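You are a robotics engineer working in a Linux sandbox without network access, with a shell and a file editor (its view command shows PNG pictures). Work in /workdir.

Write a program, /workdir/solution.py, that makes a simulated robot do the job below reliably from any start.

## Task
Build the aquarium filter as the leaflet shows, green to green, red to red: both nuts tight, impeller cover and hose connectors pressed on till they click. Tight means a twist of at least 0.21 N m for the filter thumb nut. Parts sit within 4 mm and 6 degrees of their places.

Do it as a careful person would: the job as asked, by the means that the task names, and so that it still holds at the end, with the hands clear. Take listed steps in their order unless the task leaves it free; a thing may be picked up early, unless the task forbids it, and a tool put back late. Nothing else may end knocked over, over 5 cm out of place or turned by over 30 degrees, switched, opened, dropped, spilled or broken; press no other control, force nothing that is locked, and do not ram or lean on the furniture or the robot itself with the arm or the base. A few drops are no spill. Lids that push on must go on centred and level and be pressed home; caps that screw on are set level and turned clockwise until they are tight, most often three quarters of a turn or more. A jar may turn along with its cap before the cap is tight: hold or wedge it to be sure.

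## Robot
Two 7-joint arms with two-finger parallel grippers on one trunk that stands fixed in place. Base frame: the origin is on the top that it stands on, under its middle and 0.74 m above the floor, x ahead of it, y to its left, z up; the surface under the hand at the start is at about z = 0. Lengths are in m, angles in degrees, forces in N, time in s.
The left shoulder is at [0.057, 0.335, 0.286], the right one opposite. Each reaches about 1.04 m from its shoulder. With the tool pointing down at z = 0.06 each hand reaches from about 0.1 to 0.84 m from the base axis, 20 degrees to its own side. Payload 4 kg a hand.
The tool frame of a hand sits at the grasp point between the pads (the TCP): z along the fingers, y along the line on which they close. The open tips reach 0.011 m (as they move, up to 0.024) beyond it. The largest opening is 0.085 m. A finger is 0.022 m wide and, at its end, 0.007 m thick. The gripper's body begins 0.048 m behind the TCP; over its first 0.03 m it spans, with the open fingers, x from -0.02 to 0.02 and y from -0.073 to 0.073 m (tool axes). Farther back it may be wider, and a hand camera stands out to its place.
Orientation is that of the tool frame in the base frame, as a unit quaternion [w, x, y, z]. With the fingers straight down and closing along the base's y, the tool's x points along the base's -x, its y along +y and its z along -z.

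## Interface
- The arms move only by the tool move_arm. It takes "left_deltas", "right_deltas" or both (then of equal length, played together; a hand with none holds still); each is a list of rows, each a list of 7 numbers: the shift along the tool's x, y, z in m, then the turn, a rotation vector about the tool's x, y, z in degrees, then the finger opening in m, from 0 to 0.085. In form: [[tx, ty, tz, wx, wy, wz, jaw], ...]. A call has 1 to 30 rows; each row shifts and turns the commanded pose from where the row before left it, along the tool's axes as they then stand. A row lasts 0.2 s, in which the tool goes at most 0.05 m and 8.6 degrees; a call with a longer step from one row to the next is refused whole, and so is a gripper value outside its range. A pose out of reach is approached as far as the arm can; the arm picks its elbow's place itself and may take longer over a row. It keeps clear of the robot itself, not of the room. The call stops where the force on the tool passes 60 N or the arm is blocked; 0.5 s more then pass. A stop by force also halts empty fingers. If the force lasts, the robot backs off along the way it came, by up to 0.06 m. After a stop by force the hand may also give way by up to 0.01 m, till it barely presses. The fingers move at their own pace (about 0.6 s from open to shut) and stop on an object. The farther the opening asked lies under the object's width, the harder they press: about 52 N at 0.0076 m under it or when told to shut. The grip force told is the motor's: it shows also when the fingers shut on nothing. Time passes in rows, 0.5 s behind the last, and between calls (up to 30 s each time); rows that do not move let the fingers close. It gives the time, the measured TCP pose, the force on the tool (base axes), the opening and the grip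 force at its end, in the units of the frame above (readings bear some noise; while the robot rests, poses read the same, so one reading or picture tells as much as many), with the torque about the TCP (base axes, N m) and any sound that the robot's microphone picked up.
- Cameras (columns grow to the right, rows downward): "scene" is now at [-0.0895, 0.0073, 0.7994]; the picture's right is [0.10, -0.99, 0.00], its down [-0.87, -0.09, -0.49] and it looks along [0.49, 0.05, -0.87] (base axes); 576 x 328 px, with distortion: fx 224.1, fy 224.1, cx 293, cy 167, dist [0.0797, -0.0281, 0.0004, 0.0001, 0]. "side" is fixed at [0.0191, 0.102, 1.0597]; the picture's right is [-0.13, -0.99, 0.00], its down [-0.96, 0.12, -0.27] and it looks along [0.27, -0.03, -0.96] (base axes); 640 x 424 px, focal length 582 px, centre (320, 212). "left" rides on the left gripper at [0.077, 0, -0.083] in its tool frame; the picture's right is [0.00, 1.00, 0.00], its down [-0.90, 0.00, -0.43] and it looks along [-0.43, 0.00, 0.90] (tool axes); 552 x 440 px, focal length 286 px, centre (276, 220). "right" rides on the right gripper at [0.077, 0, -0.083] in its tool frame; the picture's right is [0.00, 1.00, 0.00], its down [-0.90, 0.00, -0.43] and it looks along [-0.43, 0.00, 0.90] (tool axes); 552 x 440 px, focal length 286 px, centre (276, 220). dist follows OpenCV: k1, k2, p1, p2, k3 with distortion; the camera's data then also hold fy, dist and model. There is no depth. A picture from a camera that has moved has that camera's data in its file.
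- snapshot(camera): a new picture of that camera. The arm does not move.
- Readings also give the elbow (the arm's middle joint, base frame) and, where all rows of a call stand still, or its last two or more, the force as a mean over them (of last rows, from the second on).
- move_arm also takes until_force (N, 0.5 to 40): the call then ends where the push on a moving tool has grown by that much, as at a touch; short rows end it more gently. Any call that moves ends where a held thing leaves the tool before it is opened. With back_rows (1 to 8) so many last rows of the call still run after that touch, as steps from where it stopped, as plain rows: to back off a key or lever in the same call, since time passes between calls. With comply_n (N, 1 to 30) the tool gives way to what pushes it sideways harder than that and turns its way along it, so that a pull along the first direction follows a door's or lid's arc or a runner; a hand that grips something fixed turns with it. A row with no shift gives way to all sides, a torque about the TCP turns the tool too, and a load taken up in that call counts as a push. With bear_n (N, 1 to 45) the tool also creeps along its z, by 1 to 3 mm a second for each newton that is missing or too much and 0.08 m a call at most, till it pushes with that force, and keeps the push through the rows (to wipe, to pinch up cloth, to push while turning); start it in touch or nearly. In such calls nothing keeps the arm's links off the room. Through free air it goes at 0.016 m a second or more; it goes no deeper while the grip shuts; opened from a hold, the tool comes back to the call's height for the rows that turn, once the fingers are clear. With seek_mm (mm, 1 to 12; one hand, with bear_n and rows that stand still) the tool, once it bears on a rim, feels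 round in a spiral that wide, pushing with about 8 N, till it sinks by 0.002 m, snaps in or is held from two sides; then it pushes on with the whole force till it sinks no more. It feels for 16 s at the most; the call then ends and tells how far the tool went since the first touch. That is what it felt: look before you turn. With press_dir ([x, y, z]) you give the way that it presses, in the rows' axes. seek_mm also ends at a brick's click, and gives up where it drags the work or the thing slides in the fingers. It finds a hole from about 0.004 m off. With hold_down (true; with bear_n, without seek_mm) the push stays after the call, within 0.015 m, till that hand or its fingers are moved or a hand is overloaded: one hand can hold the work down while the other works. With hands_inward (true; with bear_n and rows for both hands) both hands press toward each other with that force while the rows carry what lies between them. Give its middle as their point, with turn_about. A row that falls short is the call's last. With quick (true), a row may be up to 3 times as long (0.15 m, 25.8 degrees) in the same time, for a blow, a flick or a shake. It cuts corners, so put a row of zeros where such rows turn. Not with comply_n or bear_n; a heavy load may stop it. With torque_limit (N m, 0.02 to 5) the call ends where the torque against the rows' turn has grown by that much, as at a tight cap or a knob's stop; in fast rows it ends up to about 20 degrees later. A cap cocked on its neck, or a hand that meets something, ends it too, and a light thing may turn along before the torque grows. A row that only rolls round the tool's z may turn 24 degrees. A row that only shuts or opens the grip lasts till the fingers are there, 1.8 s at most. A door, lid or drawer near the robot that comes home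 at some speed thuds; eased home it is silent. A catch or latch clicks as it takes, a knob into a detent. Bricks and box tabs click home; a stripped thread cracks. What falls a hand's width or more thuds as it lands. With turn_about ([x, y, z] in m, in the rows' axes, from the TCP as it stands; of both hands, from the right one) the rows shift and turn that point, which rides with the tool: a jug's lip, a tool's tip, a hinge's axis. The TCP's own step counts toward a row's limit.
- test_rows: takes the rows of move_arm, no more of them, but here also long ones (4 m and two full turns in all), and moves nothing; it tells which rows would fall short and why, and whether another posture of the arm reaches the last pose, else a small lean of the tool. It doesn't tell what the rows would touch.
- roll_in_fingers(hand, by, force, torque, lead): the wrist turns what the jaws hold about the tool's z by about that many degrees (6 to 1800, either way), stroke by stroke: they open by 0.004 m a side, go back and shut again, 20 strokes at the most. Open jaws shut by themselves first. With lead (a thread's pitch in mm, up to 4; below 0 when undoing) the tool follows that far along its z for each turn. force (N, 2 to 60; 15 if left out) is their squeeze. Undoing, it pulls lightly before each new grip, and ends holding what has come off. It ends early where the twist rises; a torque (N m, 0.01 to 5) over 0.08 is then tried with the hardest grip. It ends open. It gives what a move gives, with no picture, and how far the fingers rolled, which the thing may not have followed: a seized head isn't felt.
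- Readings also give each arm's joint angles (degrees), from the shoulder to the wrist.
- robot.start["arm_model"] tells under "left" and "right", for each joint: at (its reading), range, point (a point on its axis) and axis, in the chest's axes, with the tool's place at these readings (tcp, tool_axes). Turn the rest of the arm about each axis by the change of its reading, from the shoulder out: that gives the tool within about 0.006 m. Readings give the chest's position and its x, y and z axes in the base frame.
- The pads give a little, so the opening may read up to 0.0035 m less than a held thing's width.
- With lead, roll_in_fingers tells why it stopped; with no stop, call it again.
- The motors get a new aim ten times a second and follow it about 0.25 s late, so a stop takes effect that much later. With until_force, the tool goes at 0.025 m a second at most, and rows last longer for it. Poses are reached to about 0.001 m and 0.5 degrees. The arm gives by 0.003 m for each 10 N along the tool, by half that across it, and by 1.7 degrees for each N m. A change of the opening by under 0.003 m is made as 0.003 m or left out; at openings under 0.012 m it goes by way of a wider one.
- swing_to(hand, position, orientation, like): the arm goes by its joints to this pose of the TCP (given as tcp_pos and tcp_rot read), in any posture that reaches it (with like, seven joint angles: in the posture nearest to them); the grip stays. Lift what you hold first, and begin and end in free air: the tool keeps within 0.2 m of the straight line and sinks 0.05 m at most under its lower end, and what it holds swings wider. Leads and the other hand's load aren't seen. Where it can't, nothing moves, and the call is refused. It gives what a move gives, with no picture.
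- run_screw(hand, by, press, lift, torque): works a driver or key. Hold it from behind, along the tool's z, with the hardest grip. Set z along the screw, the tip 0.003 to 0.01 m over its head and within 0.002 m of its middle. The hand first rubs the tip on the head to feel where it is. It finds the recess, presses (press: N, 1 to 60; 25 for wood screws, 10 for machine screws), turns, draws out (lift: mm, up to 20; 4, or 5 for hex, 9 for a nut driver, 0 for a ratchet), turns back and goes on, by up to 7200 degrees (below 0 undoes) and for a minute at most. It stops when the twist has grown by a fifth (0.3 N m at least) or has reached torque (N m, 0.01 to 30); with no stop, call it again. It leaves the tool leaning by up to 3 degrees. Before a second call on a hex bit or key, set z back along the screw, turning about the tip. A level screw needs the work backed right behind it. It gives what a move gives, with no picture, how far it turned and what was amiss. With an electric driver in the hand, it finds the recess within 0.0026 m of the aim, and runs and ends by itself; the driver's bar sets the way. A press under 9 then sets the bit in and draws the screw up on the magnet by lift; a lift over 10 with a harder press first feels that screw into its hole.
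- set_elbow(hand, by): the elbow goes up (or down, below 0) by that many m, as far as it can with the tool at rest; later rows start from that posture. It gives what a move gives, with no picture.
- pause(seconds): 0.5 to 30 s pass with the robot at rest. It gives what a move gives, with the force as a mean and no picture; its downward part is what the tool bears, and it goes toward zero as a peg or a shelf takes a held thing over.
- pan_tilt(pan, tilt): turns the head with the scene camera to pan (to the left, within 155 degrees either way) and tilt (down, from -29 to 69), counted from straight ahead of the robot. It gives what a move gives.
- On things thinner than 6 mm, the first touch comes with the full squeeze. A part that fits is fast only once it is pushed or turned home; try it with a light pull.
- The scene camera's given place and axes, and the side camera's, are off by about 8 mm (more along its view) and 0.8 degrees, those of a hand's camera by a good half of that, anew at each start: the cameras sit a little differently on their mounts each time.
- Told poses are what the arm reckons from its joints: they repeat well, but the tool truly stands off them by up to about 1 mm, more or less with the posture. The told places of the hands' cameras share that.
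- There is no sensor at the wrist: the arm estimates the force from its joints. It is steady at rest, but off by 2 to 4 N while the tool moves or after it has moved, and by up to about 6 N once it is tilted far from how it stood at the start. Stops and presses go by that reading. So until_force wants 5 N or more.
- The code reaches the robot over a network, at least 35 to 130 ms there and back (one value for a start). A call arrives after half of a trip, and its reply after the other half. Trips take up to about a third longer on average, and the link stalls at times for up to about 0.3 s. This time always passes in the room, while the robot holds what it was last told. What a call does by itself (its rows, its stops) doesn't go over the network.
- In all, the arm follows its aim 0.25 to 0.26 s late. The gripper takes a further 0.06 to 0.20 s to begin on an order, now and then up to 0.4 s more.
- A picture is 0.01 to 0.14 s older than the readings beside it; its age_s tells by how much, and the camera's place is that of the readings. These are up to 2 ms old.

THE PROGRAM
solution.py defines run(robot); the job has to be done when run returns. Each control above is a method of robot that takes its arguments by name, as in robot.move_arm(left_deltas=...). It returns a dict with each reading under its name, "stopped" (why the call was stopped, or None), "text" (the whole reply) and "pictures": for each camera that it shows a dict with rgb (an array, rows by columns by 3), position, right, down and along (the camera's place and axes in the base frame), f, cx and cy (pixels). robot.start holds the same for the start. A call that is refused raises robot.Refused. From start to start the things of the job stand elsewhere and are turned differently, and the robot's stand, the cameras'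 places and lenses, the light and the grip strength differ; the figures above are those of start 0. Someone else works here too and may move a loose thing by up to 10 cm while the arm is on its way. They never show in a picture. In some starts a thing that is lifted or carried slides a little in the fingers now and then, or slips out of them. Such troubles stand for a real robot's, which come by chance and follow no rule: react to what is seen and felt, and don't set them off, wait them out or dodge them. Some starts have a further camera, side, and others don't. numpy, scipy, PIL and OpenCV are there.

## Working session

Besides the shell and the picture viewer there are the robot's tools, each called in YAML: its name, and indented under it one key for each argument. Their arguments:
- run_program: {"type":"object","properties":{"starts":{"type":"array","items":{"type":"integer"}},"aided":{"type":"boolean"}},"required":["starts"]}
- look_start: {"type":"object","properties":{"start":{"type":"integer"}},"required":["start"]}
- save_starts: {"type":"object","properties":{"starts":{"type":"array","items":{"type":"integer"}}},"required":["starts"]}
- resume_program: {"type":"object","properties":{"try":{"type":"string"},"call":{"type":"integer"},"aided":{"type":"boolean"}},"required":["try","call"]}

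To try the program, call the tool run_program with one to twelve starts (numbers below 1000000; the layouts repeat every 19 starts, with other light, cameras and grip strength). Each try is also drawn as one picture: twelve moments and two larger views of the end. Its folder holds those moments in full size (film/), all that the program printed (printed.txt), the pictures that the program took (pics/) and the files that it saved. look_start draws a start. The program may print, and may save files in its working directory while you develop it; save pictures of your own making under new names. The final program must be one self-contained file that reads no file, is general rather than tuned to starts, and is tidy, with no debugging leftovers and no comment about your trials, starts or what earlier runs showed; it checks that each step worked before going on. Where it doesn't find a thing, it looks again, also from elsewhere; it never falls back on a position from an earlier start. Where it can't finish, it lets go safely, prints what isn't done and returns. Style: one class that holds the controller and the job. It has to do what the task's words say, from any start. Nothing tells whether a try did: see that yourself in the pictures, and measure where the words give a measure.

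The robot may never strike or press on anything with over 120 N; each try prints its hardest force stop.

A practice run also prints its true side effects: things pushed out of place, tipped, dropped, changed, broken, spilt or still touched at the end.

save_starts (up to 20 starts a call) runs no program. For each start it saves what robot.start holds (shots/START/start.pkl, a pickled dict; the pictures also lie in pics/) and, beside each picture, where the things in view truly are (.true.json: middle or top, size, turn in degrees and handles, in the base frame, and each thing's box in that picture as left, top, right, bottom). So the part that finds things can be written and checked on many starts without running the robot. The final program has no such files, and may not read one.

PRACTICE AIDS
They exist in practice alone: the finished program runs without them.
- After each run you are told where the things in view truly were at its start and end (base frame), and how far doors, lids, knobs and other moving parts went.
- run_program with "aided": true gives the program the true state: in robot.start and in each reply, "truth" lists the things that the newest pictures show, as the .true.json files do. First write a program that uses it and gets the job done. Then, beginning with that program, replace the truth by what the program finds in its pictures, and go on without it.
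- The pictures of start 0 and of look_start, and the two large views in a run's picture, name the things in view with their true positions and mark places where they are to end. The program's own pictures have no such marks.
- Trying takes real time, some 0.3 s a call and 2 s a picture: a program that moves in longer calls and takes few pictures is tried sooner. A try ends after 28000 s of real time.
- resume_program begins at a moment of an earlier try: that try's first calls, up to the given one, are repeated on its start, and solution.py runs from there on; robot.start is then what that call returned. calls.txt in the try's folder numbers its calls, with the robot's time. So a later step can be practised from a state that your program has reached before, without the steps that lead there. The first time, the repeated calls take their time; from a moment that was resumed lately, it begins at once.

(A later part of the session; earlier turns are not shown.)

```bash
cd /workdir && cat src/h_seeing.py src/z_run.py dev/base.py dev/trace.py
```

```text
    # ------------------------------------------------------------ seeing

    def snap(self):
        """A picture from the working hand's camera at rest."""
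        self.call('pause', seconds=0.5)
        picture = self.robot.snapshot(camera=self.hand)['pictures'][self.hand]
        axes = Rotation.from_matrix(np.transpose([picture['right'], picture['down'], picture['along']])).as_matrix()
        arms = [beads(forward(self.chains[hand], self.joints(hand))[1][1:6], 0.05) for hand in HANDS]
        return Record(hand=self.hand, image=picture['rgb'].astype(np.float32), told=pose(*picture['position'], axes),
                      focal=picture['f'], centre=np.array([picture['cx'], picture['cy']]) - 0.5, tool=self.tool(),
                      gap=self.felt('finger_gap'), body=np.concatenate([self.frame_balls(), *arms]))

    def calibrate(self, views):
        """Finds how a camera sits on its hand from the open fingers, which stand still in all its pictures."""
        told = np.mean([(inverse(view.tool) @ view.told)[:3, 3] for view in views], 0)
        blend = Record(image=np.mean([view.image for view in views], 0), frame=MOUNT, focal=views[0].focal,
                       centre=views[0].centre, hiders=[])
        freedom = MOUNT_DOUBT @ adjoint(MOUNT).T
        rough = [fit(PADS, pose(*MOUNT[:3, 2] * along), [blend], freedom, 40) for along in np.arange(-0.021, 0.022, 0.007)]
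        pads = max((fit(PADS, found.frame, [blend], 0.4 * freedom, 8) for found in rough), key=lambda found: found.score)
        return Record(told=pose(*told, MOUNT[:3, :3]), true=inverse(pads.frame) @ MOUNT, score=pads.score,
                      balance=table_balance([view.image for view in views]))

    def develop(self, view):
        """Gives a picture its true pose and its colours."""
        camera = self.cameras[view.hand]
        view.tool = view.told @ inverse(camera.told)
        view.frame = view.tool @ camera.true
        view.colours = colours_in(view.image * camera.balance)
        view.hiders = [(gripper(view.gap), view.tool)]
        if self.load and self.load.hand == view.hand:
            self.load.part.frame = view.tool @ self.load.hold
        return view

    def look(self):
        return self.develop(self.snap())

    def sight(self, view, part):
        """The view with all other parts as things that may hide this one."""
        others = [(other.sort.form, other.frame) for other in self.parts if other is not part and not other.lost]
        return [Record(**{**vars(view), 'hiders': view.hiders + others})]

    def overview(self, view):
        """Prepares a view for a search by taking the robot and its load out of it."""
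        if self.load and self.load.hand == view.hand:
            view.hiders.append((self.load.part.sort.form, view.tool @ self.load.hold))
        for form, frame in view.hiders:
            view.colours[grown(silhouette(view, form, frame), 3)] = 0
        blank_out(view, view.body)
        return view

    def tour(self, hand, goals, enough=None):
        """Pictures from those of the tool poses that the hand can get to."""
        views = []
        for goal in goals:
            if len(views) != enough and np.isfinite(self.stances(hand, [goal], 0)[1].min()):
                try:
                    self.travel(hand, goal)
                except RuntimeError:
                    continue
                views.append(self.snap())
        return views

    def survey(self):
        """Looks over the whole table with both hands."""
        views = []
        for hand, side in (('right', -1), ('left', 1)):
            taken = self.tour(hand, [pose(x, side * y, SURVEY_HEIGHT) @ turn(Z, side * yaw) @ DOWN for x, y, yaw in SURVEY])
            self.expect(len(taken) > 3, f'the {hand} hand cannot look round')
            if hand not in self.cameras:
                self.cameras[hand] = self.calibrate(taken)
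            views += [self.overview(self.develop(view)) for view in taken]
        self.take_stock(views)
        self.clutter = leftovers(views)
        if not len(self.spots):
            feet = [chain.points[0] for chain in self.chains.values()] + [part.frame[:3, 3] for part in self.standing()]
            table = cv2.convexHull(np.float32(feet)[:, :2].copy())
            places = itertools.product(np.arange(0.1, 0.6, 0.03), np.arange(-0.8, 0.8, 0.03))
            self.spots = np.array([place for place in places if cv2.pointPolygonTest(table, place, False) > 0])

    def take_stock(self, views):
        """Checks the parts that the views show well, and hunts for those that are missing."""
        for part in self.standing():
            if views_on(part.sort, part.frame, views)[1] > 0.8:
                sights = [self.sight(view, part)[0] for view in views]
                part.lost = not match(part.sort, part.frame, sights, play(part.sort, part.frame, 0.002, 0.001), 6).there
        for part in self.standing():
            wipe(views, part.sort, part.frame)
        for part in self.parts:
            if part.lost:
                places = [] if part.frame is None else [part.frame]
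                if part.name == 'grid':
                    places += [other.frame @ slot for other in self.standing() if other.name == 'stand' for slot in STAND_SLOTS]
                found = hunt(part.sort, views, places)
                if found:
                    part.frame, part.lost = found.frame, False
                    wipe(views, part.sort, part.frame)

    def find(self, part):
        """Looks for a lost part from all sides of where it last was, and then over the whole table."""
        if part.lost and part.frame is not None:
            goals = [pose(*part.frame[:2, 3], 0.32) @ turn(Z, yaw) @ pose(-back) @ DOWN
                     for back in (0.04, 0.14, -0.06) for yaw in (0, 180, 90, 270)]
            views = []
            for hand in (self.hand, OTHER[self.hand]):
                views += [self.overview(self.develop(view)) for view in self.tour(hand, goals, 4 - len(views))]
            if views:
                self.take_stock(views)
        if part.lost:
            self.survey()
        self.expect(not part.lost, f'the {part.name} is not to be found')

    def track(self, part, view, shift):
        """Refines the pose of a part that should stand where it was last seen."""
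        found = match(part.sort, part.frame, self.sight(view, part), play(part.sort, part.frame, shift, 0.0006))
        part.lost = not found.there
        self.expect(found.there, f'the {part.name} is not where it was')
        part.frame = found.frame

    def check_load(self, view):
        """Finds how the part sits in the fingers, where it may have slid or swivelled."""
        load, sights = self.load, self.sight(view, self.load.part)
        self.expect(self.grasps(), f'the {load.part.name} is out of the fingers')
        found = in_fingers(load, sights, [0], [0])
        if found.score < max(0.55, load.score - 0.08):
            found = in_fingers(load, sights, (-0.006, 0, 0.006, 0.012), range(-32, 33, 8))
        load.sure = found.score > 0.42
        self.expect(load.sure, f'the {load.part.name} is askew in the fingers')
        load.part.frame, load.hold, load.score = found.frame, inverse(view.tool) @ found.frame, found.score


def run(robot):
    FilterBuilder(robot).build()
import pickle, time, traceback, os
np.set_printoptions(suppress=True, linewidth=200, precision=2)
LOGF = open('log.txt', 'w', buffering=1)
def log(*a): print(*a, file=LOGF)
def fmt(T): return '[%.1f %.1f %.1f yaw %.1f tilt %.1f]' % (*(T[:3, 3] / MM), heading(T[:3, 0]), angle(T[:3, 2], Z))
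def fmtw(T):
    t = twist_of(T); return '(%.2f %.2f %.2f | %.2f %.2f %.2f)' % (*(t[:3] / MM), *np.degrees(t[3:]))
TRUE = {'filter case': 'case', 'drip stand': 'stand', 'filter impeller': 'impeller', 'impeller cover': 'cover', 'filter grid': 'grid',
        'carbon cartridge': 'carbon cartridge', 'blue filter foam': 'blue foam', 'black filter foam': 'black foam', 'filter lid': 'lid',
        'filter thumb nut': 'nut', 'red hose connector': 'red connector', 'green hose connector': 'green connector'}
def true_frame(t):
    return pose(*t['centre']) @ turn(Z, t['yaw']) @ turn(Y, t['tilt'] if 'grid' not in t['name'] else 0) @ pose(z=-t['size'][2] / 2)
class Spy:
    def __init__(s, robot):
        s.robot, s.start, s.Refused, s.n, s.truth, s.hand = robot, robot.start, robot.Refused, 0, {}, 'right'
    def watch(s, o):
        T = o.get('truth') or []
        for t in T:
            old = s.seen.setdefault(t['name'], []); c = np.array(t['centre'])
            if any(np.linalg.norm(c - q) < 0.004 for q in old): continue
            held = s.dev and s.dev.load and TRUE.get(t['name']) == s.dev.load.part.name
            if len(old) >= (2 if t['name'] in ('filter grid', 'filter thumb nut') else 1) and not held: log('   TRUTH #%d' % s.n, t['name'], 'now', t['centre'], t['yaw'], t['tilt'], 'was', old[-1].tolist())
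            if not held: old.append(c)
    dev = None; seen = {}
    def __getattr__(s, name):
        def f(**k):
            s.n += 1
            h = s.hand = k.get('hand') or ('left' if 'left_deltas' in k else 'right' if 'right_deltas' in k else s.hand)
            a = {x: y for x, y in k.items() if 'deltas' not in x and x not in ('orientation', 'like', 'hand')}
            if 'position' in a: a['position'] = np.round(a['position'], 3).tolist()
            if name == 'move_arm':
                r = np.array(k[h + '_deltas']); a['rows'] = len(r); a['sum'] = np.round(r.sum(0)[:6] * [1e3, 1e3, 1e3, 1, 1, 1], 1).tolist(); a['jaw'] = round(float(r[-1, 6]) * 1e3, 1)
            try: o = getattr(s.robot, name)(**k)
            except s.robot.Refused as e:
                log('   #%d' % s.n, name, h, a, 'REFUSED', e); raise
            s.watch(o)
            if name == 'snapshot': s.truth = o.get('truth'); log('   #%d snap' % s.n, k['camera'])
            elif h + '_tcp_pos' in o:
                extra = [l for l in o['text'].split('\n') if l.strip() and not l.startswith(('left_', 'right_', 'time', 'chest', 'head pan')) and 'joints allow' not in l and not l.startswith('truth')]
                log('   #%d t%.0f' % (s.n, o['time']), name, h[0], a, '->', (np.array(o[h + '_tcp_pos']) * 1e3).round(1).tolist(), 'F', o[h + '_wrist_force'], 'M', o[h + '_torque'],
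                    'gap %.1f %.0fN' % (o[h + '_finger_gap'] * 1e3, o[h + '_finger_force']), 'STOP' if o['stopped'] else '', ' | '.join(extra).replace('; the commanded pose now lies on the row\'s line, as far along as the tool got', '')[:500],
                    {x: y for x, y in o.items() if not x.startswith(('left', 'right', 'time', 'chest', 'head', 'text', 'stopped', 'pictures', 'truth'))} or '')
            return o
        return f
_match = match
def match(sort, frame, views, freedom, reach=12):
    f = _match(sort, frame, views, freedom, reach); f.start = frame; MATCHES.append(f); return f
MATCHES = []
_in_fingers = in_fingers
def in_fingers(*a):
    f = _in_fingers(*a); MATCHES.append(f); return f
def tell(f): return 'score %.2f fill %.2f n %d %s' % (f.score, f.fill, f.count, fmtw(inverse(f.start) @ f.frame))
class Dev(FilterBuilder):
    views = []; setbacks = []
    def snap(self):
        v = super().snap(); v.n = self.robot.n; v.truth = self.robot.truth; v.notes = []; self.views.append(v); return v
    def calibrate(self, views):
        c = super().calibrate(views); log('calib %.2f' % c.score, fmtw(inverse(MOUNT) @ c.true), c.balance); return c
    def take_stock(self, views):
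        t = time.process_time(); before = {id(p): p.lost for p in self.parts}; super().take_stock(views)
        log('stock %.0fs' % (time.process_time() - t), *['%s %s;' % (p.name, 'LOST' if p.lost else fmt(p.frame)) for p in self.parts if p.lost or before[id(p)]])
        for v in views: v.notes += [(p.sort.form, p.frame) for p in self.standing()]
    def err(self, name, sort, frame, view):
        c = carry(frame, sort.middle); T = [t for t in view.truth or [] if TRUE.get(t['name']) == name]
        if not T: return 'ERR ?'
        t = min(T, key=lambda t: np.linalg.norm(c - t['centre'])); e = (c - t['centre']) / MM
        if name == 'case': e = (carry(frame, [0, 0, 0.06]) - t['centre']) / MM
        return 'ERR %.1f %.1f %.1f tilt %.0f/%.0f%s' % (*e, angle(frame[:3, 2], Z), t['tilt'], ' BAD' if np.abs(e).max() > 3 else '')
    def track(self, part, view, *a):
        try: super().track(part, view, *a)
        finally: log('track', part.name, tell(MATCHES[-1]), fmt(MATCHES[-1].frame), self.err(part.name, part.sort, MATCHES[-1].frame, view)); view.notes.append((part.sort.form, MATCHES[-1].frame))
    def check_load(self, view):
        L = self.load; hold = L.hold; MATCHES.clear(); view.load = (L.part.name, L.hold, L.grip, L.score); view.others = [(p.name, p.frame) for p in self.parts if not p.lost and p is not L.part]
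        try: super().check_load(view)
        finally:
            if MATCHES:
                f = MATCHES[-1]; view.notes.append((L.part.sort.form, f.frame)); view.held = f.frame
                log('load', L.part.name, 'score %.2f fill %.2f n %d tries %d' % (f.score, f.fill, f.count, len(MATCHES)), 'change', fmtw(inverse(view.tool) @ f.frame @ inverse(hold)), self.err(L.part.name, L.part.sort, f.frame, view))
    def confirm(self, part, seat):
        try: super().confirm(part, seat)
        finally:
            v = self.views[-1]; s = inverse(self.filter.frame) @ part.frame
            log('confirm', part.name, tell(MATCHES[-1]), 'off', ((s[:3, 3] - seat[:3, 3]) / MM).round(1), 'tilt %.1f' % angle(s[:3, 2], Z), self.err(part.name, part.sort, part.frame, v)); v.notes.append((part.sort.form, part.frame))
    def stopover(self, ways, seat):
        t = time.process_time()
        try: return super().stopover(ways, seat)
        finally:
            if time.process_time() - t > 15 and not os.path.exists('plan.pkl'):
                pickle.dump(({k: v for k, v in self.robot.start.items() if k != 'pictures'}, [(p.name, p.sort, p.frame, p.lost) for p in self.parts], self.clutter, self.spots, seat, ways[0].part.name), open('plan.pkl', 'wb'))
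    def height_over(self, seat):
        if getattr(self, 'hn', 0) != self.robot.n: log('   at', fmtw(inverse(self.filter.frame @ seat) @ self.tool() @ self.load.hold))
        self.hn = self.robot.n; return super().height_over(seat)
    def grasp(self, way):
        log('pick', way.part.name, way.hand, 'lean', way.grip.lean, 'fits', way.grip.fits, 'cost %.1f' % way.cost, 'cpu %.0f' % time.process_time()); super().grasp(way)
    def set_down(self, frame): log('set down', fmt(frame)); super().set_down(frame)
    def persist(self, step, *a): self.step = a[0] if a else 'room'; log('=====', self.step, '#%d' % self.robot.n); super().persist(step, *a)
    def note(self, trouble): log('SETBACK #%d' % self.robot.n, trouble); self.setbacks.append('%s #%d: %s' % (self.step, self.robot.n, str(trouble)[:50]))
    def dump(self):
        out = []
        for v in self.views:
            d = {k: x for k, x in vars(v).items() if k not in ('hiders', 'colours')}; d['image'] = cv2.imencode('.png', v.image.astype(np.uint8))[1]; out.append(d)
        for k in range(0, len(out), 80): pickle.dump(out[k:k + 80], open('views%03d.pkl' % k, 'wb'))
        pickle.dump(dict(start={k: v for k, v in self.robot.start.items() if k != 'pictures'}, parts=[(p.name, p.frame, p.lost) for p in self.parts], clutter=self.clutter, spots=self.spots, cameras=self.cameras), open('state.pkl', 'wb'))
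def run(robot):
    d = Dev(Spy(robot)); d.robot.dev = d
    try: d.build()
    except Exception: log(traceback.format_exc()); print(traceback.format_exc()[-500:])
    log('END', d.setbacks); print(len(d.setbacks), 'setbacks'); d.dump()
```

```bash
cd /workdir && cat src/i_job.py; cat tools/plan1.py tools/lg.sh tools/show.py
```

```text
    # ------------------------------------------------------------ choosing grips and places

    def picks(self, part, frame, grips_to_try):
        """For each hand and grip, the easiest way to take a part that lies at this pose."""
        ways, frames = [], [frame @ twin for twin in part.sort.twins]
        for hand, grip in itertools.product(HANDS, grips_to_try):
            tools = [twin @ grip.frame for twin in frames]
            tools = [raised(tool, max(0, MM - lowest(gripper(grip.width), tool))) for tool in tools]
            for gap, squeezed in ((min(OPEN, grip.width + 0.018), 0), (min(OPEN, grip.width + 0.008), 4)):
                cost, k = self.easiest(hand, tools, gap, part)
                if k is not None:
                    cost += squeezed + grip.lean / 15 * grip.fits + 0.5 * (hand != self.hand)
                    cost += sum(way.hand == hand and way.grip is grip for way in self.tried)
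                    ways.append(Record(cost=cost, part=part, hand=hand, grip=grip, gap=gap, twin=part.sort.twins[k],
                                       hold=inverse(tools[k]) @ frames[k], score=0, sure=True))
                    break
        return sorted(ways, key=lambda way: way.cost)

    def placing(self, way, frames):
        """Cost and number of the pose at which a held part is easiest to let go."""
        tools = [frame @ inverse(way.hold) for frame in frames]
        return self.easiest(way.hand, tools, min(OPEN, way.grip.width + 0.007), way.part)

    def seating(self, way, seat):
        """Cost of putting a part in with this hold, and its seat turned the easiest way."""
        seats = [seat @ twin for twin in way.part.sort.upright]
        cost, k = self.placing(way, [self.filter.frame @ raised(turned, 0.002) for turned in seats])
        return (cost, seats[k]) if way.grip.fits and k is not None else (np.inf, None)

    def direct_way(self, part, frame, seat):
        """The easiest way to take a part so that it can go straight into the filter, if there is one."""
        ways = self.picks(part, frame, [grip for grip in part.sort.grips if grip.fits])
        costs = [way.cost + self.seating(way, seat)[0] for way in ways]
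        return ways[np.argmin(costs)] if np.isfinite(costs).any() else None

    def free_spots(self, part):
        """Places on the table with room for the part, the roomiest and nearest first."""
        balls = np.r_[self.things(part), self.frame_balls()]
        room = (cdist(self.spots, balls[::3, :2]) - balls[::3, 3]).min(1) - part.sort.size
        worth = np.minimum(room, 0.08) - 0.1 * np.linalg.norm(self.spots - part.frame[:2, 3], axis=1)
        chosen = []
        for k in np.argsort(-worth):
            if room[k] > 0.01 and all(np.linalg.norm(self.spots[k] - spot) > 0.05 for spot in chosen):
                chosen.append(self.spots[k])
        return chosen[:25]

    def stopover(self, ways, seat):
        """One of the ways, and a pose on the table from which the part can go in, or else can be stood up."""
        part = ways[0].part

        def laid(way, rest):
            return [rest @ twin for twin in part.sort.twins if points_down(rest @ twin @ inverse(way.hold))][:1]

        def leads_on(frame):
            if frame[2, 2] > 0.9:
                return self.direct_way(part, frame, seat)
            return any(way.cost < 4 and laid(way, LEVEL) for way in self.picks(part, frame, part.sort.grips))

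        spots = self.free_spots(part)
        for rest in part.sort.rests:
            lies = [(way, lie) for way in ways for lie in laid(way, rest)][:4]
            for spot, (way, lie) in itertools.product(spots, lies):
                frames = [pose(*spot) @ turn(Z, yaw) @ lie for yaw in ALL_ROUND]
                for _ in range(1 if rest[2, 2] > 0.9 else 6):
                    cost, k = self.placing(way, [raised(frame, 0.003) for frame in frames])
                    if cost > 5:
                        break
                    if leads_on(frames[k]):
                        return way, frames[k]
                    del frames[k]
        raise RuntimeError(f'there is no place to set the {part.name} down')

    # ------------------------------------------------------------ taking and leaving

    def grasp(self, way):
        part, grip = way.part, way.grip
        part.frame = part.frame @ way.twin
        self.tried.append(way)

        def goal(height):
            return raised(part.frame @ inverse(way.hold), height)

        self.jaw[way.hand] = way.gap
        self.travel(way.hand, goal(0))
        for height, shift in ((0.07, 0.003), (0.025, 0.0012)):
            self.move(goal(height))
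            self.track(part, self.look(), shift)
        self.move(goal(0.022))
        met = self.feel(goal(0), 0.004, 8)
        part.lost = met and gap_between(self.tool(), goal(0))[0] > 0.003
        self.expect(not part.lost, f'the fingers met something over the {part.name}')
        self.set_jaw(grip.width - grip.squeeze)
        self.load = way
        self.expect(self.grasps(), f'the fingers missed the {part.name}')

    def pick(self, way):
        self.grasp(way)
        self.move(raised(self.aim, 0.03), 0.01)
        self.check_load(self.look())

    def let_go(self):
        """Opens the fingers just clear of the part and draws them up off it."""
        load, self.load = self.load, None
        load.part.frame = self.tool() @ load.hold
        self.set_jaw(max(self.felt('finger_gap'), load.grip.width) + 0.007)
        self.move(raised(self.aim, 0.03), 0.01)
        self.jaw[self.hand] = OPEN
        self.move(raised(self.aim, 0.03))

    def set_down(self, frame):
        part = self.load.part
        self.travel(self.load.hand, frame @ inverse(self.load.hold))
        self.move(raised(frame, 0.03) @ inverse(self.load.hold))
        self.check_load(self.look())
        self.move(raised(frame, 0.005) @ inverse(self.load.hold), 0.01)
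        self.feel(raised(self.aim, -0.009), MM, 6)
        self.let_go()
        part.frame = frame

    def unload(self):
        """Lowers whatever the hand holds, however it holds it, onto a free place of the table."""
        part = self.load.part
        self.travel(self.load.hand, self.aims[self.load.hand])
        for spot in self.free_spots(part):
            goals = [pose(*spot, 0.03) @ turn(Z, yaw) @ DOWN for yaw in ALL_ROUND]
            k = self.easiest(self.hand, goals, OPEN, part)[1]
            if k is not None:
                self.travel(self.hand, goals[k])
                self.move(at_height(goals[k], 0.15))
                self.glide(at_height(goals[k], 0.022), 0.003, until_force=6)
                self.let_go()
                part.lost = True
                return
        raise RuntimeError(f'there is no place to set the {part.name} down')

    # ------------------------------------------------------------ putting in

    def over(self, seat, height):
        """Tool pose that holds the part at a height over its seat."""
        return self.filter.frame @ raised(seat, height) @ inverse(self.load.hold)

    def height_over(self, seat):
        return (inverse(self.filter.frame @ seat) @ self.tool() @ self.load.hold)[2, 3]

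    def line_up(self, seat):
        """Brings the part close over its seat, going by pictures that show both."""
        entry = self.load.part.sort.entry
        self.travel(self.load.hand, self.over(seat, 0))
        for height in (0.035, 0.009, 0.009, 0.009, 0.009):
            self.move(self.over(seat, entry + height))
            view = self.look()
            self.check_load(view)
            self.track(self.filter, view, 0.002 if height > 0.01 else 0.001)
            shift, turned = gap_between(self.aim, self.over(seat, entry + height))
            if height < 0.01 and shift < 0.0015 and turned < 1.2:
                return self.move(self.over(seat, entry + 0.005))
        raise RuntimeError(f'the {self.load.part.name} does not keep still')

    def lower(self, seat, height, pace, force):
        """Lowers the part to a height over its seat, or till it meets something; tells whether it did."""
        return self.feel(raised(self.aim, height - self.height_over(seat)), pace, force)

    def enter(self, seat):
        """Gets the part past the mouth of its seat, feeling for the way in if it catches on the rim."""
        entry = self.load.part.sort.entry
        self.lower(seat, entry - 0.007, MM, 6)
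        if self.height_over(seat) > entry - 0.004:
            self.bear(8, seek_mm=2.5)
            self.ease()
        self.expect(self.height_over(seat) < entry - 0.004, f'the {self.load.part.name} catches on the rim')

    def slide_in(self, seat):
        """Lowers a loose part to its seat; one that sticks near the end drops the rest when it is let go."""
        if not self.lower(seat, 0.005, 0.003, 9):
            self.lower(seat, 0.002 if self.load.part.name == 'impeller' else -0.002, 0.0008, 6)
        self.expect(self.height_over(seat) < 0.3 * self.load.part.sort.entry, f'the {self.load.part.name} sticks')

    def press_home(self, seat):
        self.lower(seat, 0, MM, 6)
        for force in (14, 28, 45):
            if not self.clicked:
                self.bear(force)
        if not self.clicked:
            self.glide(raised(self.aim, -0.003), 0.0005)
        self.ease()
        self.expect(self.clicked, f'the {self.load.part.name} does not click')

    def screw_tight(self, seat):
        self.set_jaw(self.load.grip.width + 0.008)
        centred = self.filter.frame @ raised(seat, self.height_over(seat)) @ self.load.grip.frame
        self.move(centred)
        self.load.hold = inverse(self.load.grip.frame)
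        for _ in range(5):
            stopped = self.call('roll_in_fingers', hand=self.hand, by=1800, force=15, torque=TIGHT, lead=PITCH)
            self.aims[self.hand], self.jaw[self.hand] = self.tool(), self.felt('finger_gap')
            if stopped:
                break

    def confirm(self, part, seat):
        """Looks whether the part sits in its place; if so it counts as part of the filter from now on."""
        view = self.look()
        part.frame = self.filter.frame @ seat
        self.track(self.filter, view, 0.002)
        starts = [self.filter.frame @ raised(seat, height) for height in np.arange(0, part.sort.entry + 0.008, 0.008)]
        for count in (1, len(starts)):
            found = best_of(match(part.sort, start, self.sight(view, part), play(part.sort, start, 0.0015, 0.003))
                            for start in starts[:count])
            if found and found.score > 0.55:
                break
        part.lost = found is None
        self.expect(found, f'the {part.name} is not in its place')
        part.frame = found.frame
        sits = inverse(self.filter.frame) @ found.frame
        off = sits[:3, 3] - seat[:3, 3]
        self.expect(np.abs(off).max() < 0.003 and angle(sits[:3, 2], Z) < 5, f'the {part.name} is not home')
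        self.parts = [other for other in self.parts if other is not part]
        measured = pose(*sits[:2, 3], seat[2, 3]) @ turn(Z, heading(sits[:3, 0]))
        self.filter.sort = with_part(self.filter.sort, part.sort, measured)

    # ------------------------------------------------------------ the job

    def cramp(self, frame):
        """How awkward it is to get a hand straight down to the seats of the round parts, with the case at this pose."""
        costs = []
        for name, x, z in LEAFLET:
            sort = KINDS[name]
            if sort.round:
                goals = [frame @ pose(x * MM, 0, z * MM) @ twin @ sort.grips[0].frame for twin in sort.upright]
                costs.append(min(self.easiest(hand, goals, OPEN / 2, self.filter)[0] for hand in HANDS))
        return max(costs)

    def make_room(self):
        """Slides the empty case a little way if some of its seats are out of the hands' reach."""
        self.find(self.filter)
        here, things = self.filter.frame, np.r_[self.things(self.filter), self.frame_balls()]
        if self.cramp(here) > 6:
            frames = [turn(Z, way) @ pose(0.04) @ turn(Z, -way) @ here @ turn(Z, yaw) for way in ALL_ROUND for yaw in (0, -12, 12)]
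            frames = [frame for frame, room in zip(frames, clearance(CASE, frames, things)) if room > 0.008]
            ways = self.picks(self.filter, here, self.filter.sort.grips)
            for frame, way in itertools.product(sorted(frames, key=self.cramp)[:5], ways):
                if self.placing(way, [frame])[0] < 6:
                    self.grasp(way)
                    self.move(at_height(frame @ inverse(way.hold), self.aim[2, 3]), 0.002)
                    self.let_go()
                    return self.track(self.filter, self.look(), 0.003)

    def fetch(self, part, seat):
        """Gets the part into a hand so that it can go in, by way of the table if need be; gives its turned seat."""
        for _ in range(5):
            self.find(self.filter)
            if self.load:
                turned = self.seating(self.load, seat)[1]
                if turned is not None:
                    return turned
                self.set_down(self.stopover([self.load], seat)[1])
            self.find(part)
            way = self.direct_way(part, part.frame, seat)
            if way:
                self.pick(way)
                continue
            ways = self.picks(part, part.frame, part.sort.grips)
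            self.expect(ways, f'no hand can take the {part.name}')
            way, frame = self.stopover(ways, seat)
            self.pick(way)
            self.set_down(frame)
        raise RuntimeError(f'the {part.name} cannot be taken so that it goes in')

    def install(self, part, seat):
        seat = self.fetch(part, seat)
        self.line_up(seat)
        self.clicked = False
        self.enter(seat)
        finish = {'nut': self.screw_tight, 'cover': self.press_home, 'red connector': self.press_home,
                  'green connector': self.press_home}.get(part.name, self.slide_in)
        finish(seat)
        self.let_go()
        self.confirm(part, seat)

    def recover(self):
        """After a setback, rises clear and sorts out what is still in the hand."""
        self.call('pause', seconds=1.0)
        self.aims[self.hand] = self.tool()
        if self.load and self.load.hand == self.hand and not self.grasps():
            self.load.part.frame, self.load.part.lost = self.tool() @ self.load.hold, True
            self.load = None
        if self.aim[2, 3] < 0.2 and self.glide(raised(self.aim, 0.05), 0.004, until_force=15) and self.load:
            self.let_go()
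        if not self.load:
            self.set_jaw(OPEN)
        elif not self.load.sure:
            self.unload()

    def fit_next(self, name, seat):
        spare = [part for part in self.parts if part.name == name]
        self.install(self.load.part if self.load else min(spare, key=lambda part: part.lost), seat)

    def persist(self, step, *arguments):
        """Tries a step till it has worked."""
        setback, self.tried = None, []
        for _ in range(TRIES):
            try:
                if setback:
                    self.recover()
                return step(*arguments)
            except (RuntimeError, self.robot.Refused) as trouble:
                setback = trouble
                self.note(trouble)
        raise RuntimeError(setback)

    def note(self, trouble):
        pass

    def build(self):
        todo = list(LEAFLET)
        try:
            for self.hand in HANDS:
                self.move(at_height(self.aim, SURVEY_HEIGHT))
            self.survey()
            self.persist(self.make_room)
            while todo:
                name, x, z = todo[0]
                self.persist(self.fit_next, name, pose(x * MM, 0, z * MM))
                todo.pop(0)
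        except (RuntimeError, self.robot.Refused) as trouble:
            print(f'Stopped: {trouble}. Not fitted: {", ".join(name for name, _, _ in todo)}.')
        self.finish()

    def finish(self):
        """Sets down what is still held and takes the hand away."""
        try:
            if self.load:
                self.recover()
            if self.load:
                self.unload()
            self.move(raised(self.aim, 0.08))
        except (RuntimeError, self.robot.Refused) as trouble:
            print(f'The hand could not be cleared: {trouble}.')
# offline: survey from a recorded dataset, then plan every step
from lib import *
_src=open('/workdir/dev/base.py').read(); exec(_src[_src.index('def fmt('):_src.index('class Spy')])
import time
def stocked(s):
    d=pickle.load(open(glob.glob(f'/workdir/runs/010_start{s}/survey.pkl')[-1],'rb')); b=FilterBuilder(Record(start=d['start'])); V=[]
    for e in d['views']:
        v=Record(**e); v.image=cv2.imdecode(v.image,1).astype(np.float32)
        v.body=np.concatenate([b.frame_balls()]+[beads(forward(b.chains[h],v.joints[h])[1][1:6],0.05) for h in HANDS]); V.append(v)
    b.tour=lambda hand,goals:[v for v in V if v.hand==hand]; b.survey(); return b
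def cached(s,fresh=False):
    f=f'/tmp/stock{s}.pkl'
    if fresh or not os.path.exists(f):
        b=stocked(s); pickle.dump((b.robot.start,[(p.frame,p.lost) for p in b.parts],b.clutter,b.spots),open(f,'wb'))
    st,P,c,sp=pickle.load(open(f,'rb')); b=FilterBuilder(Record(start=st)); b.clutter,b.spots=c,sp
    for p,(f,l) in zip(b.parts,P): p.frame,p.lost=f,l
    return b
def plan(b,s):
    out=['cramp %.1f'%b.cramp(b.filter.frame)]
    for name,x,z in LEAFLET:
        t=time.process_time(); part=[p for p in b.parts if p.name==name][0]; seat=pose(x*MM,0,z*MM); txt=name[:5]
        if part.lost: out.append(txt+' LOST'); continue
        for _ in range(3):
            way=b.direct_way(part,part.frame,seat)
            if way: txt+=' %s%d %.1f+%.1f'%(way.hand[0],way.grip.lean,way.cost,b.seating(way,seat)[0]); b.hand=way.hand; break
            ways=b.picks(part,part.frame,part.sort.grips)
            if not ways: txt+=' ***NOPICK'; break
            try: way,f=b.stopover(ways,seat)
            except RuntimeError: txt+=' ***NOSPOT'; break
            txt+=' (%s%d %.1f t%.0f)'%(way.hand[0],way.grip.lean,way.cost,angle(f[:3,2],Z)); part.frame=f
        b.parts=[p for p in b.parts if p is not part]; b.filter.sort=with_part(b.filter.sort,part.sort,seat); dt=time.process_time()-t
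        out.append(txt+(' %.0fs'%dt if dt>3 else ''))
    print(s,'|'.join(out),flush=True)
if __name__=='__main__':
    for s in map(int,sys.argv[1:]): plan(cached(s,'FRESH' in os.environ),s)
#!/bin/bash
# lg.sh run from to [width]
awk -v a=$2 -v b=$3 '{ if (match($0,/^   #[0-9]+/)) n=substr($0,5,RLENGTH-4)+0; if (n>=a && n<=b) print }' /workdir/runs/$1/log.txt | grep -v " snap [lr]\| pause " | sed "s/'rows': //; s/'sum': //; s/'jaw': //; s/move_arm //; s/'position': //; s/ M \[[^]]*\]//; s/, 0.0, 0.0, 0.0\]/]/; s/stopped in row/row/; s/the force on the tool changed by as much as was asked/force/; s/   */ /g" | cut -c1-${4:-200}
from lib import *
def folder(run): return sorted(glob.glob(f'/workdir/runs/{run}*'))[-1]
def load(run): return pickle.load(open(folder(run)+'/state.pkl','rb'))
def views(run):
    V=[]
    for f in sorted(glob.glob(folder(run)+'/views[0-9]*.pkl')):
        for d in pickle.load(open(f,'rb')):
            v=Record(**d); v.image=cv2.imdecode(v.image,1).astype(np.float32); v.hiders=[(gripper(v.gap),v.tool)]; V.append(v)
    return V
def overlay(v,scale=1.7,crop=None,notes=None):
    items=v.notes if notes is None else notes
    im=np.clip(v.image[...,::-1],0,255)/255.; im=(255*im**(1/1.3)).astype(np.uint8)
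    x0,y0,x1,y1=crop or (0,0,552,440)
    im=cv2.warpAffine(im,np.array([[scale,0,-x0*scale],[0,scale,-y0*scale]],float),(int((x1-x0)*scale),int((y1-y0)*scale)),flags=cv2.INTER_CUBIC)
    for k,(form,frame) in enumerate(items):
        p=probe(form,frame,Record(**{**vars(v),'hiders':v.hiders+[o for j,o in enumerate(items) if j!=k and o[0] is not form]}),2)
        if p is None: continue
        for q,w in zip(p.pixels,(p.weight*(np.abs(p.offset)<0.8)).max(1)): cv2.circle(im,tuple(np.rint((q-[x0,y0])*scale*16).astype(int)),14,(0,255,0) if w>0.4 else (255,0,255),-1,cv2.LINE_AA,4)
    return im
if __name__=='__main__':
    ims=[];labels=[]; run=sys.argv[1]; V=views(run); sc=float(sys.argv[3]); crop=eval(os.environ.get('CROP','None'))
    for a in sys.argv[4:]:
        if 'start' in a: run=a; V=views(run); continue
        n=int(a); v=min(V,key=lambda v:abs(v.n-abs(n))); ims.append(overlay(v,sc,crop,[] if n<0 else None)); labels.append(f'{run[4:]} #{v.n}')
    montage(ims,int(sys.argv[2]),'/workdir/view/a.png',1,labels)
```

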